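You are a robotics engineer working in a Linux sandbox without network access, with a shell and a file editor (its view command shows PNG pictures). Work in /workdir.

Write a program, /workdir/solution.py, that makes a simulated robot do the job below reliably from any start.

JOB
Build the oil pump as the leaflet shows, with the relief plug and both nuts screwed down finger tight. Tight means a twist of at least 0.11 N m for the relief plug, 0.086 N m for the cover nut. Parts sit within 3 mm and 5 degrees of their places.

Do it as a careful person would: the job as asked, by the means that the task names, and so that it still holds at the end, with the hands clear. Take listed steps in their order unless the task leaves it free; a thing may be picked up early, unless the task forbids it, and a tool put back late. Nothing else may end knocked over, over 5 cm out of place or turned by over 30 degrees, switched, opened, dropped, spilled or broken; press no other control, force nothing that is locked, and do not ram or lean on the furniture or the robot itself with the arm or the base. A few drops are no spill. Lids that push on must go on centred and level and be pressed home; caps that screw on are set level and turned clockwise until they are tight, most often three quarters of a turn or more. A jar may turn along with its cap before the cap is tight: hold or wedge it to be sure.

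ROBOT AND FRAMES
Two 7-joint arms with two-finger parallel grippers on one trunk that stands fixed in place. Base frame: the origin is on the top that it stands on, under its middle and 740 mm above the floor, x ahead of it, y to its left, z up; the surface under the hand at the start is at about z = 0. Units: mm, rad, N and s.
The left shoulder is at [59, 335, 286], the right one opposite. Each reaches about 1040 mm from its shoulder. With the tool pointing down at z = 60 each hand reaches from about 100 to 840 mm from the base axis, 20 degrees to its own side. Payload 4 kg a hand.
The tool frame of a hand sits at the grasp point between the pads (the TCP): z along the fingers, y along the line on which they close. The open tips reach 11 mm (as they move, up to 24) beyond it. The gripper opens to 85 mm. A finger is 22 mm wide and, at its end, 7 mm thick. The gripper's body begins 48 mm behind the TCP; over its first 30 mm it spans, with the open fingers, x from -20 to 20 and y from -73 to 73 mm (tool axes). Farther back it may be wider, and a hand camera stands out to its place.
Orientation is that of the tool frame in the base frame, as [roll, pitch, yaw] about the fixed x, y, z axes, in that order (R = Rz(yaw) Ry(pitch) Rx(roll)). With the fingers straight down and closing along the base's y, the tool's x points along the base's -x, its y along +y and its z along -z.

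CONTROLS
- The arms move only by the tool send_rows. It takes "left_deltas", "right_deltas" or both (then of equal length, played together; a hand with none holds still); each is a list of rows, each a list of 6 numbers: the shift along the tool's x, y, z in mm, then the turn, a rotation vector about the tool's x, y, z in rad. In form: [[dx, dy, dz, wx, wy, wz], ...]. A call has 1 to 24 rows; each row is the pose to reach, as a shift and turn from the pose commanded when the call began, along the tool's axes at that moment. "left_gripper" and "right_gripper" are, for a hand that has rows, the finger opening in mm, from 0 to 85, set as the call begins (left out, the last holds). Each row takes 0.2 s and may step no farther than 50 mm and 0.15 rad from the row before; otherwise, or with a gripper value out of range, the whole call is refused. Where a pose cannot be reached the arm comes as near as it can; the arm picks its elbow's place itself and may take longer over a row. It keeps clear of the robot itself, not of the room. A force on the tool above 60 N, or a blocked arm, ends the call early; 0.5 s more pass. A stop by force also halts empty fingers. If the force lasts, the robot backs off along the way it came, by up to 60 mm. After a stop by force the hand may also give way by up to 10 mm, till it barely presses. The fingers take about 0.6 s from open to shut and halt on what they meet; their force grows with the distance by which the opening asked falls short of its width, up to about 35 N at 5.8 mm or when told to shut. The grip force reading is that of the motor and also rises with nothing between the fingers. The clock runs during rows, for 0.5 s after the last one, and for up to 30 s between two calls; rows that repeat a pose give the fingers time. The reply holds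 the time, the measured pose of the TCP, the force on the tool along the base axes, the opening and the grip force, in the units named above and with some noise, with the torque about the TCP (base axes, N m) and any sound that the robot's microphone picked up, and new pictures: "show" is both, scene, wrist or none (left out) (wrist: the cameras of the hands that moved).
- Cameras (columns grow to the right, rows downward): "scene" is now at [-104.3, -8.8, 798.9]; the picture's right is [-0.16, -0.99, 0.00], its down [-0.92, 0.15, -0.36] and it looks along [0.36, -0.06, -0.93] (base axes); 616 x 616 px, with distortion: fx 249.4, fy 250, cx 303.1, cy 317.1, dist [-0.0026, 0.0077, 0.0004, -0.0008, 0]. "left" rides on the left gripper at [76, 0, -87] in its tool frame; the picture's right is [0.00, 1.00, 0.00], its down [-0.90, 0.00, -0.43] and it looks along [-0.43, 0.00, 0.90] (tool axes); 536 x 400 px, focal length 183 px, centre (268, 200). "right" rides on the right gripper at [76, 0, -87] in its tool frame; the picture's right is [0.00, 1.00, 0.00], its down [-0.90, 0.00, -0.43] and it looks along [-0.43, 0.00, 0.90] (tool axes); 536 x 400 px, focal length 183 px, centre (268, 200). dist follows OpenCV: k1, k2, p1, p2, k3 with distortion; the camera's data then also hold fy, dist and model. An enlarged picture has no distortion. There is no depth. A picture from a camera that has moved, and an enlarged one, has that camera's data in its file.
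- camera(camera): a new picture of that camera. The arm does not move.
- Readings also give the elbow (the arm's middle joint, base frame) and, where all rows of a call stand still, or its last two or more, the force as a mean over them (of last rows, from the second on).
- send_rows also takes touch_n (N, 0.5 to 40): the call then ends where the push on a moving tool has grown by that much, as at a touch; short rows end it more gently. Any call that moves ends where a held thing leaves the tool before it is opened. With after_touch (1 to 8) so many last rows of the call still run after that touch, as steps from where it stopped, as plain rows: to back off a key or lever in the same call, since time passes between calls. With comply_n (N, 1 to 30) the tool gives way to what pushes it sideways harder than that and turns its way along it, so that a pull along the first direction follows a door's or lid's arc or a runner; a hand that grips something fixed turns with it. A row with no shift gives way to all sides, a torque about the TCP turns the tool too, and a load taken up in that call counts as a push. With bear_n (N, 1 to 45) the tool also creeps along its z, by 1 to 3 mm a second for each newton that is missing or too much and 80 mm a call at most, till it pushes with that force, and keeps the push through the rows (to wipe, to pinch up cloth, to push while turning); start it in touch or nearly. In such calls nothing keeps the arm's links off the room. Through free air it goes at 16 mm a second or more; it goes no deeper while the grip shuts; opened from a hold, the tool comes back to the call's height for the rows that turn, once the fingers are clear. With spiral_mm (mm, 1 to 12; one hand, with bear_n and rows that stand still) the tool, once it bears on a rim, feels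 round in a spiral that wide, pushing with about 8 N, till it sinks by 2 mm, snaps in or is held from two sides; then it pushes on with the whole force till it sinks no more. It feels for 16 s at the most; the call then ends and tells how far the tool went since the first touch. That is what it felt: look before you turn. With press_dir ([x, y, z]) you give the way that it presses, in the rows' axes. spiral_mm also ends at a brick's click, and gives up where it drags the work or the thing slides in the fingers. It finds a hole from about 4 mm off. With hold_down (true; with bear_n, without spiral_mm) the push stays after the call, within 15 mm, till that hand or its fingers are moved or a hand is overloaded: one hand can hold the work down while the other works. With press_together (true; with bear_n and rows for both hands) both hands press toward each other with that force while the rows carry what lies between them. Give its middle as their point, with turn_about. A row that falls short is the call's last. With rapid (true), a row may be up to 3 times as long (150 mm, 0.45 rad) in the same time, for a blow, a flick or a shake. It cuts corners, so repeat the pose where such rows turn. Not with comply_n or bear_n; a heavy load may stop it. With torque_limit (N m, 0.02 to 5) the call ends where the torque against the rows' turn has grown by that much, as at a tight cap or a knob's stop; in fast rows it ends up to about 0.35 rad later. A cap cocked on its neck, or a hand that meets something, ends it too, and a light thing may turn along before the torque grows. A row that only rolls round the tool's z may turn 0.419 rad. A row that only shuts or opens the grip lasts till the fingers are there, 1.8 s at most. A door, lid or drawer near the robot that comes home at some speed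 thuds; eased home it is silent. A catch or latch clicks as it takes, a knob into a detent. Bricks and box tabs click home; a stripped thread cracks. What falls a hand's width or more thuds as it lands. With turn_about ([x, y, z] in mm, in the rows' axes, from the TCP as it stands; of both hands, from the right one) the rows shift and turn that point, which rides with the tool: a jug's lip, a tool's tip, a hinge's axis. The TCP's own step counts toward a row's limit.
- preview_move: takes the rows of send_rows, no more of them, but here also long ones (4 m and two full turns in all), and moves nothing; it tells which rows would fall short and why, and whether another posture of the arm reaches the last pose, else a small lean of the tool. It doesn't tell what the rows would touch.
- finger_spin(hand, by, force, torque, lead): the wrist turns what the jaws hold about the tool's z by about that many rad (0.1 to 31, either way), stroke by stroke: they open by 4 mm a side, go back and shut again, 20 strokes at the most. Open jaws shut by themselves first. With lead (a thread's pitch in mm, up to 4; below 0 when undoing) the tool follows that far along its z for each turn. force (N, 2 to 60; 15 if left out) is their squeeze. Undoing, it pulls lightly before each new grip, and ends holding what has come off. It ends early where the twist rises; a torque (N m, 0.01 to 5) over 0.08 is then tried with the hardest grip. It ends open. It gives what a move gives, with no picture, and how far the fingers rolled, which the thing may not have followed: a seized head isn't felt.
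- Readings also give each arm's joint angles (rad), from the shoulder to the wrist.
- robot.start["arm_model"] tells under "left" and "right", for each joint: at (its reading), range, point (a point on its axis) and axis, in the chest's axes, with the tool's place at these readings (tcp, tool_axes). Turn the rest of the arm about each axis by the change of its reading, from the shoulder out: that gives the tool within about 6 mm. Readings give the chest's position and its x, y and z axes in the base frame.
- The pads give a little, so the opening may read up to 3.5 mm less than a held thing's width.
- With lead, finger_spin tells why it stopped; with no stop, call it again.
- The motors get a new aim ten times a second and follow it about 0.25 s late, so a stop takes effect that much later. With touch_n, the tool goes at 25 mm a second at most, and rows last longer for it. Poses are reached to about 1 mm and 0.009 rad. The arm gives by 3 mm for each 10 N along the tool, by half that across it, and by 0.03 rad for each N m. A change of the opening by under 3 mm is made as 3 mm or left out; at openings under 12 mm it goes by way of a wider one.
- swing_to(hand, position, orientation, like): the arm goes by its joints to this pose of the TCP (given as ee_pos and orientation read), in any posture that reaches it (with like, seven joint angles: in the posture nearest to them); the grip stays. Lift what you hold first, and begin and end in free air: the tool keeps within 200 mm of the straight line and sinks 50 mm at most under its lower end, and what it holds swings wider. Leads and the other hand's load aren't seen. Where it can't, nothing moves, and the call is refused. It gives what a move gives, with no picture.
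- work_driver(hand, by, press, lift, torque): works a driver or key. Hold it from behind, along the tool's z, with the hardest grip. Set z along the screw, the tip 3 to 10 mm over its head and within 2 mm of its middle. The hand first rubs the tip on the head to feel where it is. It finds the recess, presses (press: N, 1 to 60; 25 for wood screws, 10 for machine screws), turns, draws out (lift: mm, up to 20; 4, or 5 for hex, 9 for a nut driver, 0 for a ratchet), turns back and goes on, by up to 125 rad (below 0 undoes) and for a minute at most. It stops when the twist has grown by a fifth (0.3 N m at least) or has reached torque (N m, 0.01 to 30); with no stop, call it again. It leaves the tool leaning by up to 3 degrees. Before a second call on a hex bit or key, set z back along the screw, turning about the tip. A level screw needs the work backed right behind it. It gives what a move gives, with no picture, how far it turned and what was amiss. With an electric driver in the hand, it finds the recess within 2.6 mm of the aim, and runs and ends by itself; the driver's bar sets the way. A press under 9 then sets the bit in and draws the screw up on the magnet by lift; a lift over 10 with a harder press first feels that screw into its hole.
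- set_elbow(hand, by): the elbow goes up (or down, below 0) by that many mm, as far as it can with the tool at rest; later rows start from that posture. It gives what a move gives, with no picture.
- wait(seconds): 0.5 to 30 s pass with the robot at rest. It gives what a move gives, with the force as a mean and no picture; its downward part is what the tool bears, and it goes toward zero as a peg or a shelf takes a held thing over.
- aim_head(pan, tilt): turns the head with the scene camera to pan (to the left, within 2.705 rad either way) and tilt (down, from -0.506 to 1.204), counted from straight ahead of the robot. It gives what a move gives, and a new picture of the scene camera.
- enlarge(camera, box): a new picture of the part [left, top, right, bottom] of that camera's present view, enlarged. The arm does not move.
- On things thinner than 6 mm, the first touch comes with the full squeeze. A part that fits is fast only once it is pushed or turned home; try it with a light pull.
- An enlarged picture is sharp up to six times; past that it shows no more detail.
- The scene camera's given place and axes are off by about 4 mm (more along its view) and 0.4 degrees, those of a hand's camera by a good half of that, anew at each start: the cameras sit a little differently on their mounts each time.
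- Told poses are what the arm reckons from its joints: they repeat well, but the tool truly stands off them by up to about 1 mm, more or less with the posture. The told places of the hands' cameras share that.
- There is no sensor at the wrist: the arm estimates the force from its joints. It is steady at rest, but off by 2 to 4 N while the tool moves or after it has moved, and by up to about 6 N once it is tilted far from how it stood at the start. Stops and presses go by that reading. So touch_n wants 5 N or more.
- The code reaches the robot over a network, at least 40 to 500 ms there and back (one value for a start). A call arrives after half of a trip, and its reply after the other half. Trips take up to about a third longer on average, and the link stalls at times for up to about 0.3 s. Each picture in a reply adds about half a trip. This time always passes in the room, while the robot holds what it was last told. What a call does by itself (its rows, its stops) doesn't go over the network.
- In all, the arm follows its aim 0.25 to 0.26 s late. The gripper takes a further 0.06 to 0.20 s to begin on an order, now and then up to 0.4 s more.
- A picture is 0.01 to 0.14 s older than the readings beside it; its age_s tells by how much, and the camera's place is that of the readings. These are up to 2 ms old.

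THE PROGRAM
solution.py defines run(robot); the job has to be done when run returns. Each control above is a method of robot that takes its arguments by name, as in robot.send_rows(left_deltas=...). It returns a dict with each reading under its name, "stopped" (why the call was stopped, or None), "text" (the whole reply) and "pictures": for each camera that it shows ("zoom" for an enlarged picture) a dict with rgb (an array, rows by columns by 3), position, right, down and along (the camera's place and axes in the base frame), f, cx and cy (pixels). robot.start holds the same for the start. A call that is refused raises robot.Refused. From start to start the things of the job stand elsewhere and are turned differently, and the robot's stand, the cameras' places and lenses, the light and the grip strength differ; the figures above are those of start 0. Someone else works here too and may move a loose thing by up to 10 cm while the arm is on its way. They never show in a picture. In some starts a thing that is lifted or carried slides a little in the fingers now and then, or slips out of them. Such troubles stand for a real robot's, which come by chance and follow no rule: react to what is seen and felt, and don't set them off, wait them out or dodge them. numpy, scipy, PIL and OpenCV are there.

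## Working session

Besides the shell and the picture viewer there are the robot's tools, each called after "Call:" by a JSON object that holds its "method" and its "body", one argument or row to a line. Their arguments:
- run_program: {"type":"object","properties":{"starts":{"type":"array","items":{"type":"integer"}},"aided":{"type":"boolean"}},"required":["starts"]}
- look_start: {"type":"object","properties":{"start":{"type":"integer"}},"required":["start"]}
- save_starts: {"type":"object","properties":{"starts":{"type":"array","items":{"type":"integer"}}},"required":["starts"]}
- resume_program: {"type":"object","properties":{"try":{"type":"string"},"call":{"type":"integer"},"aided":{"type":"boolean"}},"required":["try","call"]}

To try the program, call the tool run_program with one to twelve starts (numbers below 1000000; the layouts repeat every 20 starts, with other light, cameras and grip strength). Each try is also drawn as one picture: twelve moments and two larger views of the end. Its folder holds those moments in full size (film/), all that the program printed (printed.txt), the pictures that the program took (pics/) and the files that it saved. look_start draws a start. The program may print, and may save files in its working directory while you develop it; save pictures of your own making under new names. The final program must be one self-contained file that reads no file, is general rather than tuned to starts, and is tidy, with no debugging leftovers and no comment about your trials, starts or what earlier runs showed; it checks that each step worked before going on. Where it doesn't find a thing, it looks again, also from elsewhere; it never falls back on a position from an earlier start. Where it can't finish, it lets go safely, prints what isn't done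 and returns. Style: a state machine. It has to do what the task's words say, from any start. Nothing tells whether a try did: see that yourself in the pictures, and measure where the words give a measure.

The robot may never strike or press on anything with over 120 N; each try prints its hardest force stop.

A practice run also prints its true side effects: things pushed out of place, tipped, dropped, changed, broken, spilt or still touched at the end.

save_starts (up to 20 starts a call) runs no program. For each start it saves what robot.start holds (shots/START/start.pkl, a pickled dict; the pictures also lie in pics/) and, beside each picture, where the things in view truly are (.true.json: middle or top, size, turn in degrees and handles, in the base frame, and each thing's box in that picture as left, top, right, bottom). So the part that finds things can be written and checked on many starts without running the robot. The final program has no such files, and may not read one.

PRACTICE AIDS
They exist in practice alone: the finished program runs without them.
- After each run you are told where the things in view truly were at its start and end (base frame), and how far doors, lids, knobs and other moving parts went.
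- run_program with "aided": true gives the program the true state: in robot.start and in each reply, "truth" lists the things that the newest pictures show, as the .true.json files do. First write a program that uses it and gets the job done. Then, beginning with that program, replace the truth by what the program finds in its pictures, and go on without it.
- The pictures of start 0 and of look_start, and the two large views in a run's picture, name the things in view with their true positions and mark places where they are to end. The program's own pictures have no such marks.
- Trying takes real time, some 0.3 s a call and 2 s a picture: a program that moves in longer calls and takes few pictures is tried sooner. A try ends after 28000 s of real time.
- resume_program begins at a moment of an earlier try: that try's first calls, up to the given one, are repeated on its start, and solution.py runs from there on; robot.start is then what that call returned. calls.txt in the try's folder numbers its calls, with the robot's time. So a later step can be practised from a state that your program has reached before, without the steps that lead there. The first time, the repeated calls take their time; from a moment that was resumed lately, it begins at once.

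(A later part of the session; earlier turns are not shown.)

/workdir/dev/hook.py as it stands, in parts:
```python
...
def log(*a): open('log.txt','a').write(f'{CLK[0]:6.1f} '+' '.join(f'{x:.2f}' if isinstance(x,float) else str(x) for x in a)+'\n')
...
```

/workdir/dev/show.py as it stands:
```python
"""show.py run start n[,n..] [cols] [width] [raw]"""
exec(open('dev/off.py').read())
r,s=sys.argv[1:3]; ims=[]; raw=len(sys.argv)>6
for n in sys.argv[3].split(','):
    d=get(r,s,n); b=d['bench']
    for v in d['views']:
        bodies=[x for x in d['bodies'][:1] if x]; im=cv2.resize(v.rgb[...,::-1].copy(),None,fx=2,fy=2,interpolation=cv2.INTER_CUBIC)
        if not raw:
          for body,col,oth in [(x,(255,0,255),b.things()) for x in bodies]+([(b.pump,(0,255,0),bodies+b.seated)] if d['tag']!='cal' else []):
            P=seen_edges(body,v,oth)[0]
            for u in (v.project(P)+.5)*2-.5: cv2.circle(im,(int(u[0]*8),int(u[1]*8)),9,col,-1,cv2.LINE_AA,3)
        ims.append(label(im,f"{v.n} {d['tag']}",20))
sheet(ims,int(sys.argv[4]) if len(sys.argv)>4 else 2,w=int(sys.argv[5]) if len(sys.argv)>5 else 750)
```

```bash
cd /workdir && awk '/CHOOSE drive/{p=1} p' runs/024_start0/log.txt | grep -v -E "CHOOSE|GRASP|CARRY|SEAT|CHECK|SCREW" | sed -e 's/bear_n,press_dir/BEAR/' | cut -c1-170
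```

```text
 260.9   plan right seat gear [188.63 187.21  43.  ] t0 lean 0.00 w 12 26.00 tips 54.00
 272.6   hover 44 0.75 [ 0.11  0.37 -0.04] [-0.3  -0.11  0.  ]
 276.6    send 8 touch_n at [188.3  187.29  78.59] err [-0.4  -0.44 -0.14] [ 0.04 -0.09  0.02] w 25.90 F [0.9 1.1 1.4] 
 283.1    send 18  foot [-16.14   0.17  63.76] err [-0.63  0.26  0.24] [-0.09 -0.11  0.03] w 12.20 F [ 0.6  0.1 -2.3] 
 283.1 freeze failed PicklingError("Can't pickle <class '<run_path>.Hand'>: import of module '<run_path>' failed")
 283.1   in hand 45 0.71 0.70 shift [-0.04 -0.07 -0.03] turn [ 0.   -0.05  0.13]
 283.1   pump 0.84 [0.13 0.41 0.  ] [-0.25]
 286.5    send 5  foot [-16.88  -0.01  46.8 ] err [-0.32 -0.12 -0.29] [-0.09 -0.16 -0.09] w 12.20 F [-0.2  1.  -2. ] 
 290.2    send 14 BEAR foot [-17.39   0.78  17.9 ] err [ 0.2   0.35 28.61] [-0.2  -0.05 -0.09] w 12.20 F [ 1.9 -1.3  7.7] 
 291.3    send 1  foot [-16.99   0.48  17.9 ] err [-0.46 -0.2   3.  ] [0. 0. 0.] w 12.20 F [ 2.2 -0.8  0.8] 
 293.2    send 1  foot [-17.14   0.03  17.8 ] err [ 0.02 -0.32  0.1 ] [0.11 0.   0.  ] w 19.80 F [ 1.6 -1.7  0.5] 
 294.7 freeze failed PicklingError("Can't pickle <class '<run_path>.Hand'>: import of module '<run_path>' failed")
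 304.6   in seat 46 0.68 [ 0.22  0.25 -1.03] turn [ 0.14 -0.16  0.  ] colour 1.00
 304.6 freeze failed PicklingError("Can't pickle <class '<run_path>.Hand'>: import of module '<run_path>' failed")
 304.6 freeze failed PicklingError("Can't pickle <class '<run_path>.Hand'>: import of module '<run_path>' failed")
 304.6   plan right seat gear [290.24  36.65  12.5 ] t0 lean 0.00 w 38.40 52.40 tips 16.50
 313.1   hover 48 0.78 [ 0.03  0.6  -0.06] [-0.17 -0.11 -0.  ]
 317.1    send 8 touch_n at [290.1   37.19  39.29] err [-0.13 -0.13  0.04] [ 0.48  0.06 -0.08] w 53.10 F [-0.8  0.3  0.1] 
 324.1    send 17  foot [17.49 -0.34 63.55] err [-0.5  -0.08  0.46] [ 0.09 -0.11 -0.07] w 38.40 F [ 0.3  0.9 -0.9] 
 324.1 freeze failed PicklingError("Can't pickle <class '<run_path>.Hand'>: import of module '<run_path>' failed")
 324.1   in hand 49 0.78 0.71 shift [-0.33 -0.15  0.18] turn [-0.11  0.17  0.08]
 324.1   pump 0.85 [-0.14  0.21 -0.  ] [-0.27]
 327.2    send 3  foot [16.77 -0.75 59.27] err [-0.13 -0.43  0.24] [ 0.21 -0.11  0.08] w 38.40 F [-1.   0.1 -0.1] 
 330.1    send 10 BEAR foot [17.09 -0.39 40.37] err [-0.28 -0.1  19.14] [-0.02 -0.06  0.14] w 38.40 F [-2.7 -1.   9.8] 
 331.2    send 1  foot [16.97 -0.45 40.47] err [0.14 0.06 2.9 ] [ 0.23 -0.06 -0.11] w 38.40 F [-1.4 -0.3  1.9] 
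 333.1    send 1  foot [16.97 -0.45 40.37] err [0.  0.  0.1] [0. 0. 0.] w 46.70 F [-1.5 -0.1  1.1] 
 334.8 freeze failed PicklingError("Can't pickle <class '<run_path>.Hand'>: import of module '<run_path>' failed")
 345.3   in seat 50 0.74 [-0.17 -0.04 -0.54] turn [-0.04  0.26  0.03] colour 1.00
 345.3 freeze failed PicklingError("Can't pickle <class '<run_path>.Hand'>: import of module '<run_path>' failed")
 345.3 freeze failed PicklingError("Can't pickle <class '<run_path>.Hand'>: import of module '<run_path>' failed")
 345.3   plan left seat plunger [ 183.07 -180.68   10.  ] t0 lean 0.00 w 14 28.00 tips 14.50
 360.5   hover 52 0.88 [ 0.13  0.58 -0.14] [ 0.08 -0.24  3.48]
 364.5    send 8 touch_n at [ 182.6 -179.4   38.5] err [0.35 0.81 0.34] [-0.15  0.36  0.05] w 28.20 F [-0.1  0.4 -0.5] 
 370.8    send 16  foot [-0.26 65.81 85.26] err [-0.05  0.38  0.74] [0.09 0.11 0.26] w 14.10 F [-0.1  1.6 -0.4] 
 370.8 freeze failed PicklingError("Can't pickle <class '<run_path>.Hand'>: import of module '<run_path>' failed")
 370.8   in hand 53 0.72 0.70 shift [-0.28  0.03  0.14] turn [ 0.08 -0.16 -0.01]
 370.8   pump 0.82 [-0.13  0.96 -0.  ] [-0.1]
 373.3    send 3  foot [-1.53 66.07 80.72] err [-0.43  0.52  0.78] [ 0.18 -0.04  0.14] w 14.10 F [0.1 1.6 0.3] 
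 376.4    send 11 BEAR foot [-0.87 65.85 65.32] err [ 0.05 -0.01 16.18] [ 0.11 -0.04  0.03] w 14.10 F [-2.8  4.8  9.6] 
 377.5    send 1  foot [-0.87 65.85 65.32] err [-0.01  0.    3.  ] [0. 0. 0.] w 14.10 F [-1.4  3.3  3.7] 
 379.3    send 1  foot [-0.87 65.85 65.22] err [-0.   0.   0.1] [-0.    0.    0.11] w 22.40 F [-0.3  2.2 -0.6] 
 381.0 freeze failed PicklingError("Can't pickle <class '<run_path>.Hand'>: import of module '<run_path>' failed")
 389.6   in seat 54 0.80 [-0.73 -0.17 -1.97] turn [-0.19  0.    2.85] colour 1.00
 389.6 freeze failed PicklingError("Can't pickle <class '<run_path>.Hand'>: import of module '<run_path>' failed")
 389.6 freeze failed PicklingError("Can't pickle <class '<run_path>.Hand'>: import of module '<run_path>' failed")
 389.6   plan left seat spring [440.21 -20.48  16.  ] t0 lean 0.00 w 13 27.00 tips 20.00
 395.1   hover 56 0.77 [ 0.28  0.97 -0.3 ] [-0.04 -0.79 -9.65]
 395.1 TROUBLE grasp Refused('row 1 steps farther than a row can; nothing moved')
 395.1 RECOVER relief spring left
 397.9 freeze failed PicklingError("Can't pickle <class '<run_path>.Hand'>: import of module '<run_path>' failed")
 402.3   spots 57 []
 402.3 freeze failed PicklingError("Can't pickle <class '<run_path>.Hand'>: import of module '<run_path>' failed")
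 402.3 SURVEY relief spring left
 409.2 MAP relief spring None
 409.2   spots 59 [('sprin', 442, -20, 1.0), ('sprin', 442, -20, 1.0)]
 409.2 freeze failed PicklingError("Can't pickle <class '<run_path>.Hand'>: import of module '<run_path>' failed")
 442.2   spot 65 spring [442.07 -20.98  15.  ] 0.99 -> spring [440.27 -20.41  16.  ] t0 0.63
 442.2 freeze failed PicklingError("Can't pickle <class '<run_path>.Hand'>: import of module '<run_path>' failed")
 442.2 freeze failed PicklingError("Can't pickle <class '<run_path>.Hand'>: import of module '<run_path>' failed")
 442.2   plan right seat spring [440.27 -20.41  16.  ] t0 lean 0.00 w 13 27.00 tips 20.00
 453.4   hover 68 0.77 [-0.06 -0.11 -0.31] [-0.73  0.03  4.27]
 457.4    send 8 touch_n at [440.3  -20.11  44.09] err [0.06 0.08 0.08] [-0.01  0.33  0.01] w 26.90 F [-0.9  1.4  0.1] 
 462.9    send 13  foot [ 0.12 65.92 86.09] err [-0.23 -0.12 -0.08] [-0.09  0.11  0.14] w 12.50 F [-0.1 -0.1  0.4] 
 462.9 freeze failed PicklingError("Can't pickle <class '<run_path>.Hand'>: import of module '<run_path>' failed")
 462.9   in hand 69 0.75 0.68 shift [-0.33 -0.2   0.62] turn [ 0.07 -0.31  0.  ]
 462.9   pump 0.82 [ 0.12  0.3  -0.  ] [-0.25]
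 465.3    send 3  foot [-0.13 65.6  81.17] err [-0.15 -0.48  0.34] [-0.02 -0.2  -0.11] w 12.50 F [-0.4 -1.1  0.9] 
 468.6    send 12 BEAR foot [-0.54 66.25 59.17] err [ 0.3   0.06 22.34] [ 0.04 -0.2  -0.11] w 12.50 F [-1.6 -1.7  9.5] 
 469.8    send 1  foot [-0.48 66.21 59.27] err [-0.13 -0.07  2.9 ] [-0.06  0.06  0.  ] w 12.50 F [ 0.6 -0.2  4.5] 
 471.7    send 1  foot [-0.16 65.93 59.07] err [-0.25 -0.14  0.2 ] [ 0.06 -0.17 -0.  ] w 21.10 F [ 0.8  0.5 -0.6] 
 473.5 freeze failed PicklingError("Can't pickle <class '<run_path>.Hand'>: import of module '<run_path>' failed")
 481.7   in seat 70 0.72 [-0.58 -0.49 -1.11] turn [ 0.67 -0.51 -0.02] colour 1.00
 481.7 freeze failed PicklingError("Can't pickle <class '<run_path>.Hand'>: import of module '<run_path>' failed")
 481.7 freeze failed PicklingError("Can't pickle <class '<run_path>.Hand'>: import of module '<run_path>' failed")
 481.7   plan right seat plug [ 375.2  -215.04   10.4 ] t0 lean 0.00 w 22 36.00 tips 13.60
 487.9   hover 72 0.80 [-0.4  -0.13 -0.3 ] [ 0.25  0.07 -0.  ]
 491.9    send 8 touch_n at [ 375.1  -215.41   37.59] err [-0.28  0.07 -0.04] [ 0.12 -0.55 -0.2 ] w 36.50 F [ 1.3 -0.9 -0.3] 
 497.7    send 14  foot [ 0.74 66.68 85.51] err [-0.58 -0.32  0.5 ] [ 0.32 -0.4  -0.04] w 22.10 F [-0.2  0.  -0.9] 
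 497.7 freeze failed PicklingError("Can't pickle <class '<run_path>.Hand'>: import of module '<run_path>' failed")
 497.7   in hand 73 0.80 0.63 shift [-0.4  -0.35  0.19] turn [0.02 0.39 0.23]
 497.7   pump 0.84 [-0.19 -0.15 -0.  ] [-0.18]
 500.3    send 3  foot [-0.12 65.49 81.92] err [ 0.2   0.16 -0.42] [-0.02  0.27  0.02] w 22.10 F [-0.9  0.3 -1.2] 
 502.2    send 5 BEAR foot [ 0.29 65.52 76.52] err [ 0.14 -0.23  4.98] [-0.02  0.21  0.13] w 22.10 F [ 0.2 -4.8  8.4] 
 503.3    send 1  foot [ 0.29 65.52 76.52] err [ 0.01 -0.    3.  ] [0. 0. 0.] w 22.10 F [ 1.7 -3.7  1.9] 
 509.4    send 14 BEAR foot [-0.   67.05 75.72] err [ 1.13 -0.31  0.8 ] [ 0.23  0.25 -0.17] w 22.10 F [-0.8 -3.7  8.1] 
 510.6    send 1  foot [ 0.02 66.94 75.72] err [-0.02  0.02  3.  ] [-0.11 -0.11  0.  ] w 22.10 F [ 0.7 -2.7  1.6] 
 512.3    send 4  foot [ 0.06 67.   75.72] err [-0.02  0.01  4.  ] [ 0.    0.11 -0.  ] w 22.10 F [ 2.8 -1.  -8. ] 
 513.5    send 1  foot [ 0.06 67.   75.72] err [ 0.03 -0.01 -4.  ] [0. 0. 0.] w 22.10 F [ 0.6 -2.6  1.6] 
 513.5 freeze failed PicklingError("Can't pickle <class '<run_path>.Hand'>: import of module '<run_path>' failed")
 574.2    spin (24.0, 1.5, 0.19) foot [ 0.69 66.53 72.73] tilt 1.03 w 32.60 15.01 6 None
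 622.4    spin (24.0, 1.5, 0.19) foot [-0.2  66.8  71.12] tilt 1.01 w 32.60 6.51 5 the twist at the wrist rose to the torque asked for
 624.0    send 1  foot [-0.1  66.8  71.12] err [0.02 0.1  0.  ] [0. 0. 0.] w 30.10 F [ 1.3 -1.  -1.3] 
 625.7 freeze failed PicklingError("Can't pickle <class '<run_path>.Hand'>: import of module '<run_path>' failed")
 635.2   in seat 74 0.87 [-0.3   0.09 -0.31] turn [-0.02  0.09  0.61] colour 1.00
 635.2 freeze failed PicklingError("Can't pickle <class '<run_path>.Hand'>: import of module '<run_path>' failed")
 635.2 freeze failed PicklingError("Can't pickle <class '<run_path>.Hand'>: import of module '<run_path>' failed")
 635.2   plan right seat cover [540.39  77.58  14.  ] t0 lean 0.00 w 26 40.00 tips 11.50
 644.3   hover 76 0.81 [ 0.58  0.02 -0.  ] [-0.04 -0.04 -0.05]
 648.4    send 8 touch_n at [553.4   65.19  35.79] err [ 0.48  0.49 -0.24] [-0.02 -0.28 -0.23] w 39.70 F [0.1 0.3 0.6] 
 654.3    send 14  foot [-24.89  38.1  134.85] err [ 0.44  0.49 -0.59] [ 0.09 -0.06  0.19] w 25.90 F [ 1.  -0.8 -2.5] 
 658.0    send 14  foot [  0.27   0.84 111.6 ] err [-0.55  0.8  -0.62] [0.09 0.11 0.01] w 25.90 F [-0.6 -1.4 -3.2] 
 658.0 freeze failed PicklingError("Can't pickle <class '<run_path>.Hand'>: import of module '<run_path>' failed")
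 658.0   in hand 77 0.86 0.69 shift [ 0.06 -0.17  0.69] turn [ 0.12 -0.56 -0.62]
 658.0   pump 0.77 [-0.06  0.36  0.  ] [-0.06]
 660.9    send 3  foot [ -0.21   0.22 106.82] err [-0.36  0.39 -0.36] [ 0.33  0.24 -0.16] w 25.90 F [ 1.2  1.1 -2.3] 
 666.2    send 22 BEAR foot [-0.68  0.43 56.47] err [-0.29  0.53 50.05] [ 0.21  0.01 -0.16] w 25.90 F [-1.4 -2.7  8.6] 
 667.3    send 1  foot [-0.75  0.41 56.44] err [-0.03  0.    3.  ] [ 0.    0.11 -0.  ] w 25.90 F [ 0.2 -1.1  1.8] 
 669.2    send 1  foot [-0.75  0.41 56.44] err [0. 0. 0.] [0. 0. 0.] w 34.60 F [ 0.3 -0.9  1.6] 
 670.7 freeze failed PicklingError("Can't pickle <class '<run_path>.Hand'>: import of module '<run_path>' failed")
 683.1   in seat 78 0.80 [-0.74  0.91  0.13] turn [ 0.14 -0.08 -0.16] colour 1.00
 683.1 freeze failed PicklingError("Can't pickle <class '<run_path>.Hand'>: import of module '<run_path>' failed")
 683.1 freeze failed PicklingError("Can't pickle <class '<run_path>.Hand'>: import of module '<run_path>' failed")
 683.1   plan right seat nut [165.73  29.9    6.  ] t0 lean 0.00 w 13.10 27.10 tips 3.35
 695.0   hover 80 0.83 [-0.37 -0.03 -0.11] [-0.16 -0.06 -0.43]
 699.0    send 8 touch_n at [165.7   29.69  27.79] err [-0.43  0.08 -0.06] [-0.05  0.04 -0.14] w 27.50 F [0.8 0.9 0.2] 
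 705.2    send 17  foot [52.64 23.38 80.4 ] err [-0.31 -0.81 -0.39] [-0.09 -0.29  0.24] w 12.80 F [ 0.3 -1.2  0.9] 
 705.2 freeze failed PicklingError("Can't pickle <class '<run_path>.Hand'>: import of module '<run_path>' failed")
 705.2   in hand 81 0.71 0.65 shift [-0.25 -0.19  0.03] turn [ 0.01 -0.42 -0.39]
 705.2   pump 0.74 [0.26 0.06 0.  ] [-0.02]
 707.9    send 3  foot [52.37 23.66 75.68] err [-0.14 -0.67 -0.17] [ 0.04 -0.24  0.34] w 12.80 F [ 0.1  0.4 -0.1] 
 710.0    send 5 BEAR foot [52.17 23.76 72.58] err [ 0.   -0.52  2.93] [ 0.04 -0.24  0.34] w 12.80 F [-1.1 -0.8 10. ] 
 711.2    send 1  foot [52.17 23.76 72.58] err [-0.01  0.    3.  ] [0. 0. 0.] w 12.80 F [0.4 0.4 2. ] 
 717.3    send 14 BEAR foot [51.67 24.38 71.37] err [-0.52 -0.15  1.2 ] [-0.   -0.48 -0.46] w 12.80 F [-2.5 -1.3 12.1] 
 718.4    send 1  foot [51.61 24.39 71.48] err [ 0.03 -0.    2.9 ] [ 0.   -0.11 -0.  ] w 12.80 F [-1.4  0.1  4.4] 
 720.1    send 4  foot [51.67 24.41 71.48] err [ 0.05 -0.01  4.  ] [0.07 0.11 0.  ] w 12.80 F [ 0.5  2.  -6.6] 
 721.3    send 1  foot [51.61 24.39 71.48] err [-0.04  0.   -4.  ] [-0.07 -0.11 -0.  ] w 12.80 F [-1.4  0.5  4.1] 
 721.3 freeze failed PicklingError("Can't pickle <class '<run_path>.Hand'>: import of module '<run_path>' failed")
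 780.6    spin (24.0, 1.25, 0.15) foot [52.15 25.36 68.57] tilt 0.69 w 21.10 14.14 6 None
 851.3    spin (24.0, 1.25, 0.15) foot [51.85 23.72 65.98] tilt 0.94 w 21.10 15.71 6 None
 887.4    spin (24.0, 1.25, 0.15) foot [51.98 24.91 64.58] tilt 1.03 w 21.10 4.28 4 the twist at the wrist rose to the torque asked for
 888.5    send 1  foot [51.88 24.91 64.58] err [-0.04 -0.09 -0.  ] [0. 0. 0.] w 21.10 F [ 0.4 -0.6 -0.1] 
 890.3 freeze failed PicklingError("Can't pickle <class '<run_path>.Hand'>: import of module '<run_path>' failed")
 900.0   in seat 82 0.80 [-0.32 -0.25 -0.95] turn [ 0.32  0.02 49.22] colour 1.00
 900.0 freeze failed PicklingError("Can't pickle <class '<run_path>.Hand'>: import of module '<run_path>' failed")
 900.0 freeze failed PicklingError("Can't pickle <class '<run_path>.Hand'>: import of module '<run_path>' failed")
 900.0   plan right seat nut [ 376.37 -382.16    6.  ] t0 lean 0.00 w 13.10 27.10 tips 3.35
 906.5   hover 84 0.84 [-0.56  0.11 -0.1 ] [-0.03  0.01 -0.36]
 910.5    send 8 touch_n at [ 376.   -381.91   28.19] err [-0.03  0.22 -0.46] [ 0.18  0.01 -0.13] w 27.20 F [ 0.7 -0.4  1.7] 
 916.1    send 12  foot [ 59.52   5.42 105.3 ] err [ 0.9   0.17 -0.08] [-0.1   0.11 -0.03] w 12.80 F [ 0.9 -1.8 -1.2] 
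 919.3    send 11  foot [-52.05 -24.78  79.9 ] err [0.75 0.1  0.1 ] [ 0.09  0.06 -0.12] w 12.80 F [-0.1 -0.9  0.6] 
 919.3 freeze failed PicklingError("Can't pickle <class '<run_path>.Hand'>: import of module '<run_path>' failed")
 919.3   in hand 85 0.70 0.67 shift [-0.2  -0.21  0.43] turn [ 0.03 -0.44 -0.32]
 919.3   pump 0.56 [-0.07  0.12 -0.  ] [-0.11]
 921.9    send 3  foot [-52.04 -24.36  75.57] err [ 0.45 -0.03 -0.06] [ 0.12 -0.33 -0.08] w 12.80 F [-0.1 -0.1  0.6] 
 923.8    send 5 BEAR foot [-52.1  -23.77  72.57] err [-0.07 -0.02  2.93] [-0.01 -0.5  -0.08] w 12.80 F [ 2.2 -2.1 10.5] 
 925.0    send 1  foot [-52.   -23.77  72.57] err [ 0.  -0.1  3. ] [0. 0. 0.] w 12.80 F [ 3.6 -0.3  3.4] 
 931.1    send 14 BEAR foot [-52.54 -23.38  71.18] err [ 0.84 -0.32  1.4 ] [-0.02 -0.33 -0.17] w 12.80 F [ 1.3 -1.9 10.5] 
 932.2    send 1  foot [-52.54 -23.38  71.18] err [0.01 0.   3.  ] [0. 0. 0.] w 12.80 F [ 2.4 -0.2  3.5] 
 934.0    send 4  foot [-52.54 -23.38  71.18] err [0.02 0.   4.  ] [0. 0. 0.] w 12.80 F [ 3.7  1.8 -5.8] 
 935.1    send 1  foot [-52.54 -23.38  71.18] err [-0.02 -0.   -4.  ] [0. 0. 0.] w 12.80 F [ 2.3 -0.3  3.6] 
 935.1 freeze failed PicklingError("Can't pickle <class '<run_path>.Hand'>: import of module '<run_path>' failed")
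 995.5    spin (24.0, 1.25, 0.15) foot [-51.96 -23.86  68.77] tilt 0.43 w 21.10 15.01 6 None
1065.3    spin (24.0, 1.25, 0.15) foot [-52.36 -22.68  66.28] tilt 0.57 w 21.10 15.71 6 None
1099.8    spin (24.0, 1.25, 0.15) foot [-52.4  -23.62  65.68] tilt 0.47 w 20.50 3.37 4 the twist at the wrist rose to the torque asked for
1100.9    send 1  foot [-52.4  -23.62  65.68] err [0. 0. 0.] [0. 0. 0.] w 20.50 F [-0.8 -0.6 -1.7] 
1102.6 freeze failed PicklingError("Can't pickle <class '<run_path>.Hand'>: import of module '<run_path>' failed")
1112.4   in seat 86 0.83 [-0.36  0.07 -0.7 ] turn [  0.02   0.09 -12.22] colour 1.00
1112.4 FINISH  right
```

```bash
cd /workdir && cat > dev/lg.sh <<'E'
#!/bin/bash
# lg.sh run start from to : compact log between robot times
awk -v a=${3:-0} -v b=${4:-99999} '$1+0>=a && $1+0<=b' /workdir/runs/$(printf %03d $1)_start$2/log.txt | grep -v -E "freeze|CHOOSE|GRASP|CARRY|SEAT|CHECK|SCREW|send 1  foot" | sed -e 's/bear_n,press_dir/BEAR/' -e 's/err \[[^]]*\] \[[^]]*\]//' -e 's/  */ /g' -e 's/\[ /[/g' | cut -c1-${5:-190}
E
chmod +x dev/lg.sh; grep -n -E "TROUBLE|plan " runs/024_start1/log.txt | cut -c1-150; grep -n -E "TROUBLE|plan " runs/024_start7/log.txt | cut -c1-150
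```

```text
28: 238.7   plan right seat gear [187.91 138.81  43.  ] t0 lean 0.00 w 12 26.00 tips 54.00
48: 273.1   plan right seat gear [256.69 269.71  12.5 ] t0 lean 0.00 w 38.40 52.40 tips 16.50
68: 308.8   plan right STAGE plunger [ 193.01 -363.86   10.  ] t0 lean 30.00 w 14 28.00 tips 3.27
85: 351.6   plan right seat plunger [500.11  79.69  10.  ] t0 lean 0.00 w 14 28.00 tips 14.50
105: 378.4   plan right seat spring [ 229.98 -210.01   16.  ] t0 lean 15.00 w 13 27.00 tips 19.91
152: 483.5 TROUBLE seat Trouble('the relief spring does not go in')
166: 511.3   plan right seat spring [ 238.9 -199.7   16. ] t0 lean 15.00 w 13 27.00 tips 19.91
192: 561.6 TROUBLE choose Trouble('there is no way to take the relief spring')
199: 572.9 TROUBLE choose Trouble('there is no way to take the relief spring')
206: 584.2 TROUBLE choose Trouble('there is no way to take the relief spring')
214: 595.6   plan right seat plug [412.78 -75.15  10.4 ] t0 lean 0.00 w 22 36.00 tips 10.60
243: 741.3   plan right seat cover [426.52 233.72  14.  ] t0 lean 0.00 w 26 40.00 tips 11.50
247: 741.3   plan right seat cover [426.52 233.72  14.  ] t0 lean 0.00 w 26 40.00 tips 11.50
251: 741.3   plan right seat cover [426.52 233.72  14.  ] t0 lean 0.00 w 26 40.00 tips 11.50
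255: 741.3   plan right seat cover [426.52 233.72  14.  ] t0 lean 0.00 w 26 40.00 tips 11.50
259: 741.3   plan right seat cover [426.52 233.72  14.  ] t0 lean 0.00 w 26 40.00 tips 11.50
263: 741.3   plan right seat cover [426.52 233.72  14.  ] t0 lean 0.00 w 26 40.00 tips 11.50
267: 741.3   plan right seat cover [426.52 233.72  14.  ] t0 lean 0.00 w 26 40.00 tips 11.50
271: 741.3   plan right seat cover [426.52 233.72  14.  ] t0 lean 0.00 w 26 40.00 tips 16.00
275: 741.3   plan right seat cover [426.52 233.72  14.  ] t0 lean 0.00 w 26 40.00 tips 16.00
279: 741.3   plan right seat cover [426.52 233.72  14.  ] t0 lean 0.00 w 26 40.00 tips 16.00
283: 741.3   plan right seat cover [426.52 233.72  14.  ] t0 lean 0.00 w 26 40.00 tips 16.00
287: 741.3   plan right seat cover [426.52 233.72  14.  ] t0 lean 0.00 w 26 40.00 tips 17.50
291: 741.3   plan right seat cover [426.52 233.72  14.  ] t0 lean 0.00 w 26 40.00 tips 17.50
295: 741.3   plan right seat cover [426.52 233.72  14.  ] t0 lean 0.00 w 26 40.00 tips 17.50
299: 741.3   plan right seat cover [426.52 233.72  14.  ] t0 lean 0.00 w 26 40.00 tips 17.50
303: 741.3   plan right seat cover [426.52 233.72  14.  ] t0 lean 0.00 w 26 40.00 tips 17.50
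307: 741.3   plan right seat cover [426.52 233.72  14.  ] t0 lean 0.00 w 26 40.00 tips 10.00
311: 741.3   plan right seat cover [426.52 233.72  14.  ] t0 lean 0.00 w 26 40.00 tips 10.00
315: 741.3   plan right seat cover [426.52 233.72  14.  ] t0 lean 0.00 w 26 40.00 tips 11.50
319: 741.3   plan right STAGE cover [426.52 233.72  14.  ] t0 lean 15.00 w 26 40.00 tips 7.43
335: 808.5   plan right seat cover [499.3  159.86  14.  ] t0 lean 0.00 w 26 40.00 tips 11.50
355: 843.3   plan right seat nut [ 388.87 -209.16    6.  ] t0 lean 0.00 w 13.10 27.10 tips 3.35
384:1046.2   plan right seat nut [ 320.41 -270.64   16.  ] t0 lean 0.00 w 13.10 27.10 tips 3.35
31: 239.4   plan right seat gear [217.19 109.69  43.  ] t0 lean 0.00 w 12 26.00 tips 54.00
51: 279.7   plan right seat gear [362.25 188.56  24.5 ] t0 lean 0.00 w 38.40 52.40 tips 18.00
71: 317.1   plan right seat plunger [449.45 215.19  10.  ] t0 lean 0.00 w 14 28.00 tips 14.50
91: 351.6   plan right seat spring [150.13 230.98  16.  ] t0 lean 0.00 w 13 27.00 tips 20.00
98: 351.6   plan right seat spring [150.13 230.98  16.  ] t0 lean 0.00 w 13 27.00 tips 20.00
118: 386.2   plan right seat plug [217.44  45.56  10.4 ] t0 lean 0.00 w 22 36.00 tips 10.60
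146: 531.4   plan left seat cover [541.45 349.99  14.  ] t0 lean 0.00 w 26 40.00 tips 11.50
149: 543.5 TROUBLE grasp Trouble('the pump cover is not where it was')
158: 565.8   plan left seat cover [514.98 435.11  14.  ] t0 lean 0.00 w 26 40.00 tips 11.50
178: 604.9   plan left seat nut [398.46  -4.61   6.  ] t0 lean 0.00 w 13.10 27.10 tips 3.35
207: 810.2   plan left seat nut [ 232.37 -195.74    6.  ] t0 lean 0.00 w 13.10 27.10 tips 3.35
213: 824.2 TROUBLE carry Trouble('the left hand was stopped on its way: stopped in row 11 (left hand): the held thing left the tool; the commanded pos
222: 842.5   plan left seat nut [246.72  20.98   6.  ] t0 lean 0.00 w 13.10 27.10 tips 6.35
```

```bash
cd /workdir && dev/lg.sh 24 1 378 600; echo; dev/lg.sh 24 1 741.3 741.3 330 | head -3;  dev/lg.sh 24 1 741.4 845; echo; dev/lg.sh 24 7 351.6 351.6 330;  dev/lg.sh 24 7 810 880
```

```text
 378.4 in seat 60 0.73 [-0.37 -0.09 -2.79] turn [-0.11 -0.1 -0.93] colour 1.00
 378.4 plan right seat spring [229.98 -210.01 16. ] t0 lean 15.00 w 13 27.00 tips 19.91
 383.7 hover 62 0.72 [-0.52 -0.38 -0.46] [-0.75 0.63 2.81]
 386.9 send 8 touch_n at [234.91 -203.72 46. ] w 27.20 F [-0.7 1.1 1.2] 
 392.5 send 17 foot [-0.09 65.94 85.31] w 12.80 F [-3.1 0.9 0.3] 
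 392.5 in hand 63 0.78 0.67 shift [-4.95 0.14 8.3 ] turn [-0.16 5.74 3.93]
 392.5 pump 0.74 [0.09 0.02 0. ] [0.29]
 394.6 send 5 foot [0.12 65.49 85.41] w 12.80 F [-1.9 -2. -0.9] 
 394.6 in hand 64 0.77 0.76 shift [-0.11 0.1 0.17] turn [-0.06 0.16 -0.02]
 394.6 pump 0.75 [0.15 0.14 0. ] [0.31]
 396.4 send 3 foot [-0.12 65.49 80.59] w 12.80 F [-2.1 -0.2 1.7] 
 399.4 send 12 BEAR foot [-0.17 66.2 73.53] w 12.80 F [-2.6 -1.2 9.7] 
 417.2 send 3 BEAR,spiral_mm foot [2.63 66.78 70.96] w 12.50 F [-0.4 1.5 8.8] the right tool went since the first touch: [0.1, -2.9, -2.6]
 420.3 send 8 BEAR foot [3.6 64.7 70.95] w 12.50 F [-1.5 0.4 9.1] 
 422.8 send 5 foot [4.38 63.93 84.69] w 12.50 F [-3.1 -0.9 -1.2] 
 422.8 in hand 65 0.75 0.45 shift [-1.15 -0.36 -0.99] turn [0.11 7.61 -1.72]
 422.8 pump 0.73 [-0.02 0.02 0. ] [0.28]
 424.9 send 5 foot [-0.09 65.22 85.29] w 12.50 F [-2.4 0.4 -2.5] 
 424.9 in hand 66 0.76 0.75 shift [-0.02 -0.08 0.12] turn [0.01 -0.07 0.36]
 424.9 pump 0.76 [-0.26 0.1 0. ] [0.28]
 426.7 send 3 foot [0.05 65.2 80.27] w 12.50 F [-3.8 -0.8 1.4] 
 429.7 send 12 BEAR foot [-0.11 65.67 73.87] w 12.50 F [-2.8 -0.4 10.4] 
 447.5 send 3 BEAR,spiral_mm foot [-1.89 68.07 73.1 ] w 12.50 F [-6. 3. 9.6] the right tool went since the first touch: [2.5, 1.5, -0.8]
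 450.8 send 9 BEAR foot [-0.46 69.08 72.97] w 12.50 F [-5.2 1.2 10.3] 
 453.2 send 5 foot [0.5 69.12 84.45] w 12.50 F [-2.8 0.1 -2.4] 
 453.2 in hand 67 0.74 0.51 shift [-2.4 -0.04 -0.18] turn [0.09 -1.44 -0.2 ]
 453.2 pump 0.74 [-0.41 -0.22 0. ] [0.28]
 455.2 send 4 foot [-0.12 64.69 85.66] w 12.50 F [-0.6 1.3 -1.4] 
 455.2 in hand 68 0.72 0.72 shift [0.05 0.12 -0.1 ] turn [-0.07 -0.15 -0.07]
 455.2 pump 0.74 [-0.24 0.08 0. ] [0.29]
 456.9 send 3 foot [-0.2 66.22 81.34] w 12.50 F [-2.8 2.9 -0.1] 
 459.9 send 12 BEAR foot [-0.61 65.58 74.07] w 12.50 F [-2. -0.2 9.7] 
 477.8 send 3 BEAR,spiral_mm foot [-3.61 65.28 73.62] w 12.50 F [-4.7 -0.8 7.1] the right tool went since the first touch: [-0.1, 3.1, -0.5]
 481.0 send 9 BEAR foot [-3.53 65.53 73.67] w 12.50 F [-5. -1.5 10.8] 
 483.5 send 5 foot [-3.35 65.81 84.22] w 12.50 F [-1.4 -0.7 -1.6] 
 483.5 TROUBLE seat Trouble('the relief spring does not go in')
 483.5 RECOVER relief spring right
 487.5 send 16 foot [140.96 -70.39 14.12] w 12.50 F [-2.8 0.1 1.6] 
 487.5 SET_DOWN relief spring right
 487.5 in hand 69 0.75 0.66 shift [-0.38 -0.09 -0.02] turn [-0. -1. 0.4]
 489.6 send 5 touch_n foot [140.6 -69.98 -0.26] w 12.50 F [-2.5 0.4 2.2] 
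 511.3 spot 70 spring [229.46 -210.39 15.54] 2.00 -> spring [238.9 -199.7 16. ] t0 0.72
 511.3 plan right seat spring [238.9 -199.7 16. ] t0 lean 15.00 w 13 27.00 tips 19.91
 519.5 hover 73 0.70 [-0.32 0.61 -0.44] [0.08 0.54 -0.76]
 522.7 send 8 touch_n at [245.51 -203.52 45.9 ] w 27.50 F [-1.4 0.9 -0.2] 
 528.0 send 16 foot [-0.13 65.67 85.87] w 12.80 F [-3.7 -0.1 -0.9] 
 528.0 in hand 74 0.76 0.61 shift [-3.09 -0.35 4.44] turn [0.04 2.92 1.39]
 528.0 pump 0.73 [-0.01 0.3 0. ] [0.28]
 530.0 send 4 foot [-0. 65.27 86.09] w 12.80 F [-2.2 -0.2 -0.3] 
 530.0 in hand 75 0.78 0.71 shift [0.07 0.27 0.09] turn [-0.1 -0.08 -0.32]
 530.0 pump 0.72 [0.19 -0.07 0. ] [0.3]
 531.9 send 3 foot [0.1 66.86 81.82] w 12.80 F [-2. 0.7 2.1] 
 534.9 send 12 BEAR foot [-0.09 66.56 76.64] w 12.80 F [-1.8 -1.4 9.7] 
 548.2 send 3 BEAR,spiral_mm foot [-0.13 65.14 60.69] w 12.50 F [-1.1 0.3 1. ] stopped in row 3 (right hand): it sank and bears again, or is held from two sides the right tool went since the
 550.9 send 6 BEAR foot [0.83 64.26 56.05] w 12.50 F [-5.7 -3.7 11.5] 
 561.6 in seat 76 0.59 [-0.91 0.17 2.53] turn [0.29 0.79 1.25] colour 1.00
 561.6 TROUBLE choose Trouble('there is no way to take the relief spring')
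 561.6 RECOVER relief spring right
 572.9 in seat 78 0.55 [0.2 0.62 6.12] turn [-0.24 0.19 3.88] colour 0.99
 572.9 TROUBLE choose Trouble('there is no way to take the relief spring')
 572.9 RECOVER relief spring right
 584.2 in seat 80 0.53 [-0.18 0.5 6.43] turn [0.4 0.52 1.74] colour 0.98
 584.2 TROUBLE choose Trouble('there is no way to take the relief spring')
 584.2 RECOVER relief spring right
 595.6 in seat 82 0.56 [-0.84 -0.15 1.04] turn [0.76 0.36 3.38] colour 1.00
 595.6 plan right seat plug [412.78 -75.15 10.4 ] t0 lean 0.00 w 22 36.00 tips 10.60
 599.5 hover 84 0.70 [0.06 -0.18 -0.13] [-0.15 -0.02 0.28]

 741.3 in seat 86 0.90 [0.02 0.03 -0.82] turn [0.06 -0. 0.13] colour 1.00
 741.3 plan right seat cover [426.52 233.72 14. ] t0 lean 0.00 w 26 40.00 tips 11.50
 741.3 plan right seat cover [426.52 233.72 14. ] t0 lean 0.00 w 26 40.00 tips 11.50
 775.5 hover 88 0.83 [-0.11 0.39 -0.06] [-0.08 0.2 -0.03]
 778.7 send 8 touch_n at [427.91 247.28 33.3 ] w 40.00 F [-1.5 0.7 2.5] 
 782.5 send 10 foot [-230.44 199.39 14.67] w 25.90 F [-2.2 3. -2.7] 
 782.5 SET_DOWN pump cover right
 782.5 in hand 89 0.83 0.75 shift [-0.21 -0.17 0.4 ] turn [0.03 -0.89 -0. ]
 784.8 send 5 touch_n foot [-230.53 199.4 0.54] w 25.90 F [-0.3 2.8 -1.6] 
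 808.5 spot 90 cover [500. 160. 14.] 2.00 -> cover [499.3 159.86 14. ] t0 0.74
 808.5 plan right seat cover [499.3 159.86 14. ] t0 lean 0.00 w 26 40.00 tips 11.50
 814.4 hover 93 0.76 [0.49 0.2 -0.22] [-0.12 0.14 -0.03]
 817.6 send 8 touch_n at [507.21 175.48 35.3 ] w 39.70 F [-2.6 0.5 0.2] 
 823.8 send 20 foot [0.18 0.05 111.06] w 25.90 F [-1.6 0.9 -0.6] 
 823.8 in hand 94 0.87 0.52 shift [-0.6 0.05 0.52] turn [0.06 1.01 -0.61]
 823.8 pump 0.69 [-0.1 0.01 0. ] [0.18]
 825.8 send 3 foot [0.23 0.51 106.03] w 25.90 F [-2.5 -0.4 -1.8] 
 830.9 send 22 BEAR foot [0.47 0.32 56.65] w 25.90 F [-3.2 -2. 8.7] 
 843.3 in seat 95 0.76 [-0.01 0.24 -0.17] turn [-0.16 -0.11 -0.16] colour 1.00
 843.3 plan right seat nut [388.87 -209.16 6. ] t0 lean 0.00 w 13.10 27.10 tips 3.35

 351.6 in seat 54 0.84 [0.39 0.08 -0.71] turn [0.12 0.09 0.8 ] colour 1.00
 351.6 plan right seat spring [150.13 230.98 16. ] t0 lean 0.00 w 13 27.00 tips 20.00
 351.6 PREVIEW [150.13 230.98 44.49] right hand would fall short: row 9, 10, 11, 12, 13, 14, 15 (row 9: the arm would meet the other arm; short by 34.0 mm and 0.0 rad; another posture of the arm reaches the last pose)
 351.6 PREVIEW [150.13 230.98 44.49] right hand would fall short: row 15, 16, 17, 18, 19, 20, 21 (row 15: the arm would meet the other arm; short by 34.0 mm and 0.0 rad; another posture of the arm reaches the last pose)
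 351.6 PREVIEW [150.13 230.98 44.49] right hand would fall short: row 21, 22, 23, 24 (row 21: the arm would meet the other arm; short by 34.0 mm and 0.0 rad; another posture of the arm reaches the last pose)
 351.6 plan right seat spring [150.13 230.98 16. ] t0 lean 0.00 w 13 27.00 tips 20.00
 810.2 in seat 75 0.86 [-0.13 -0.13 -0.3 ] turn [-0.01 0.08 -8.88] colour 0.91
 810.2 plan left seat nut [232.37 -195.74 6. ] t0 lean 0.00 w 13.10 27.10 tips 3.35
 816.4 hover 77 0.82 [-0.07 0.69 -0.09] [-0.13 0.14 0.62]
 819.8 send 8 touch_n at [232.7 -195.1 26.7] w 27.30 F [0.3 0.4 1.3] 
 824.2 send 22 foot [78.88 -39.74 94.41] w 0.00 F [-0.7 0.3 -0.9] stopped in row 11 (left hand): the held thing left the tool
 824.2 TROUBLE carry Trouble('the left hand was stopped on its way: stopped in row 11 (left hand): the held thing left the tool; the commanded pose is now the measured one')
 824.2 RECOVER cover nut left
 830.9 spots 78 [('plung', 247, 21, 1.0)]
 842.5 spot 79 plunger [247.31 21.93 12. ] 0.99 -> nut [246.72 20.98 6. ] t0 0.73
 842.5 plan left seat nut [246.72 20.98 6. ] t0 lean 0.00 w 13.10 27.10 tips 6.35
 851.6 hover 82 0.75 [0.03 0.07 -0.19] [0.58 0.32 1.29]
 854.9 send 8 touch_n at [246.4 20.9 31. ] w 26.90 F [-1.6 -0.2 0.3] 
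 859.7 send 12 foot [-3.39 -33.82 106.11] w 12.90 F [-0.1 -0.6 -0.3] 
 862.6 send 11 foot [-52.3 -24.19 80.21] w 12.90 F [-0.4 -0.5 -0.2] 
 862.6 in hand 83 0.86 0.85 shift [-0.16 0.08 0.22] turn [-0.01 -0.36 0.17]
 862.6 pump 0.50 [-0.35 1.03 0. ] [-0.05]
 864.5 send 3 foot [-53.33 -25.12 75.49] w 12.90 F [0. -0.9 0. ] 
 866.2 send 5 BEAR foot [-52.2 -24.05 72.69] w 12.90 F [-0.1 -1.4 7.6] 
 872.9 send 14 BEAR foot [-52.38 -23.92 71.49] w 12.90 F [0. 0.6 9. ] 
 875.2 send 4 foot [-52.4 -23.88 71.59] w 12.90 F [3.4 -2.5 -14.1] 
```

```bash
cd /workdir && grep -h PREVIEW runs/024_start1/log.txt | cut -c1-260 | sed -n '1p;4p;10p;30p'; grep -h PREVIEW runs/024_start8/log.txt runs/024_start0/log.txt| cut -c1-260 | head -3; for s in 7 8; do grep -h -E "in hand|  pump|in seat" runs/024_start$s/log.txt | cut -c8-100 | sed -e 's/  */ /g' | paste - - - ; done; python3 dev/show.py 24 1 63,76 3 600
```

```text
 in hand 45 0.72 0.70 shift [ 0.12 -0.09 0.07] turn [ 0.03 -0.04 0.01]	 pump 0.78 [-0.14 -0.19 0. ] [0.01]	 in seat 46 0.72 [ 0.76 0.11 -0.49] turn [-0.22 0.01 0.13] colour 1.00
 in hand 49 0.82 0.64 shift [ 0.34 -0.17 0.44] turn [-0.04 0.3 0.3 ]	 pump 0.85 [-0.1 0.05 -0. ] [-0.01]	 in seat 50 0.84 [ 0.09 0.19 -0.56] turn [ 0.12 -0.12 36.29] colour 1.00
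 in hand 53 0.72 0.69 shift [ 0.05 -0.16 0.09] turn [0.08 0.2 0.1 ]	 pump 0.85 [-0.2 -0.28 -0. ] [0.05]	 in seat 54 0.84 [ 0.39 0.08 -0.71] turn [0.12 0.09 0.8 ] colour 1.00
 in hand 57 0.71 0.65 shift [-0.32 -0.15 -0.12] turn [ 0.05 -0.53 -0.03]	 pump 0.85 [-0.03 -0.11 -0. ] [0.01]	 in seat 58 0.64 [-0.11 0.98 -0.77] turn [ 0.28 -0.44 0.07] colour 1.00
 in hand 61 0.86 0.68 shift [-0.09 -0.36 0.55] turn [ 0.01 -0.28 -0.07]	 pump 0.84 [-0.31 -0.44 -0. ] [-0.05]	 in seat 62 0.88 [ 0.26 0.11 -0.94] turn [ 0.13 -0.17 60.82] colour 1.00
 in hand 70 0.86 0.79 shift [-0.1 0.18 0.36] turn [ 0.04 -0.44 -0.68]	 pump 0.82 [-0.01 0.22 0. ] [0.03]	 in seat 71 0.85 [-0.92 -0.38 -0.02] turn [-0.01 0.07 -0.46] colour 1.00
 in hand 74 0.72 0.72 shift [-0.05 0.19 0.17] turn [-0.02 -0.31 0.11]	 pump 0.75 [-0.03 0.31 -0. ] [-0.04]	 in seat 75 0.86 [-0.13 -0.13 -0.3 ] turn [-0.01 0.08 -8.88] colour 0.91
 in hand 83 0.86 0.85 shift [-0.16 0.08 0.22] turn [-0.01 -0.36 0.17]	 pump 0.50 [-0.35 1.03 0. ] [-0.05]	 in seat 84 0.82 [-0.25 -0.2 -0.69] turn [ 0.2 -0.04 49.32] colour 0.87
 in hand 44 0.71 0.43 shift [-0. 0.43 0.06] turn [-0.31 -0.27 0.59]	 pump 0.81 [ 0.07 0.18 -0. ] [-0.18]	 in seat 45 0.68 [ 0.04 0.28 -1.1 ] turn [-0.05 0.19 -0.17] colour 1.00
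 in hand 48 0.74 0.49 shift [-0.58 -0.34 -0.02] turn [ 0.01 -0.03 0.08]	 pump 0.85 [-0.19 -0.02 -0. ] [-0.23]	 in seat 49 0.76 [-0.22 0.1 -0.28] turn [-0.08 -0.13 35.56] colour 1.00
 in hand 52 0.77 0.75 shift [-0.08 0.08 0.29] turn [ 0.01 -0.03 -0.08]	 pump 0.66 [ 0.45 0.26 -0. ] [-0.2]	 in seat 53 0.84 [ 0.43 0.05 -2.53] turn [ 0.11 -0.07 0.18] colour 1.00
 in hand 56 0.71 0.60 shift [-0.14 0.11 0.88] turn [-0.09 -0.25 -0.04]	 pump 0.84 [-0.18 -0.41 -0. ] [-0.22]	 in seat 57 0.67 [-0.24 1.09 -0.42] turn [-0.15 -0.49 -0.23] colour 1.00
 in hand 60 0.81 0.56 shift [ 0.52 -0.01 0.11] turn [ 0. -0.48 -0.03]	 pump 0.69 [ 0.04 0.08 -0. ] [-0.04]	 in seat 61 0.83 [ 0.24 -0.28 -0.67] turn [-0.31 0.14 59.93] colour 1.00
 in hand 64 0.87 0.75 shift [-0.33 0.19 0.52] turn [ 0.02 -1.08 -0.46]	 pump 0.75 [-0.17 0.02 0. ] [-0.01]	 in seat 65 0.87 [0.18 0.38 0.15] turn [ 0.04 -0.36 -0.27] colour 1.00
 in hand 68 0.79 0.73 shift [-0.15 0.21 0.22] turn [-0. -0.24 0.29]	 pump 0.58 [-0.26 -0.04 -0. ] [-0.03]	 in seat 69 0.83 [-0.01 0.2 0.08] turn [ -0.26 -0.15 -11.91] colour 1.00
 in hand 72 0.64 0.55 shift [-0.26 0.22 -0.04] turn [ 0.01 -0.44 0.37]	 pump 0.52 [-0.15 0.26 0. ] [-0.16]	 in seat 73 0.84 [-0.35 0.23 -0.93] turn [ -0.04 0.57 -10.88] colour 0.90
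```

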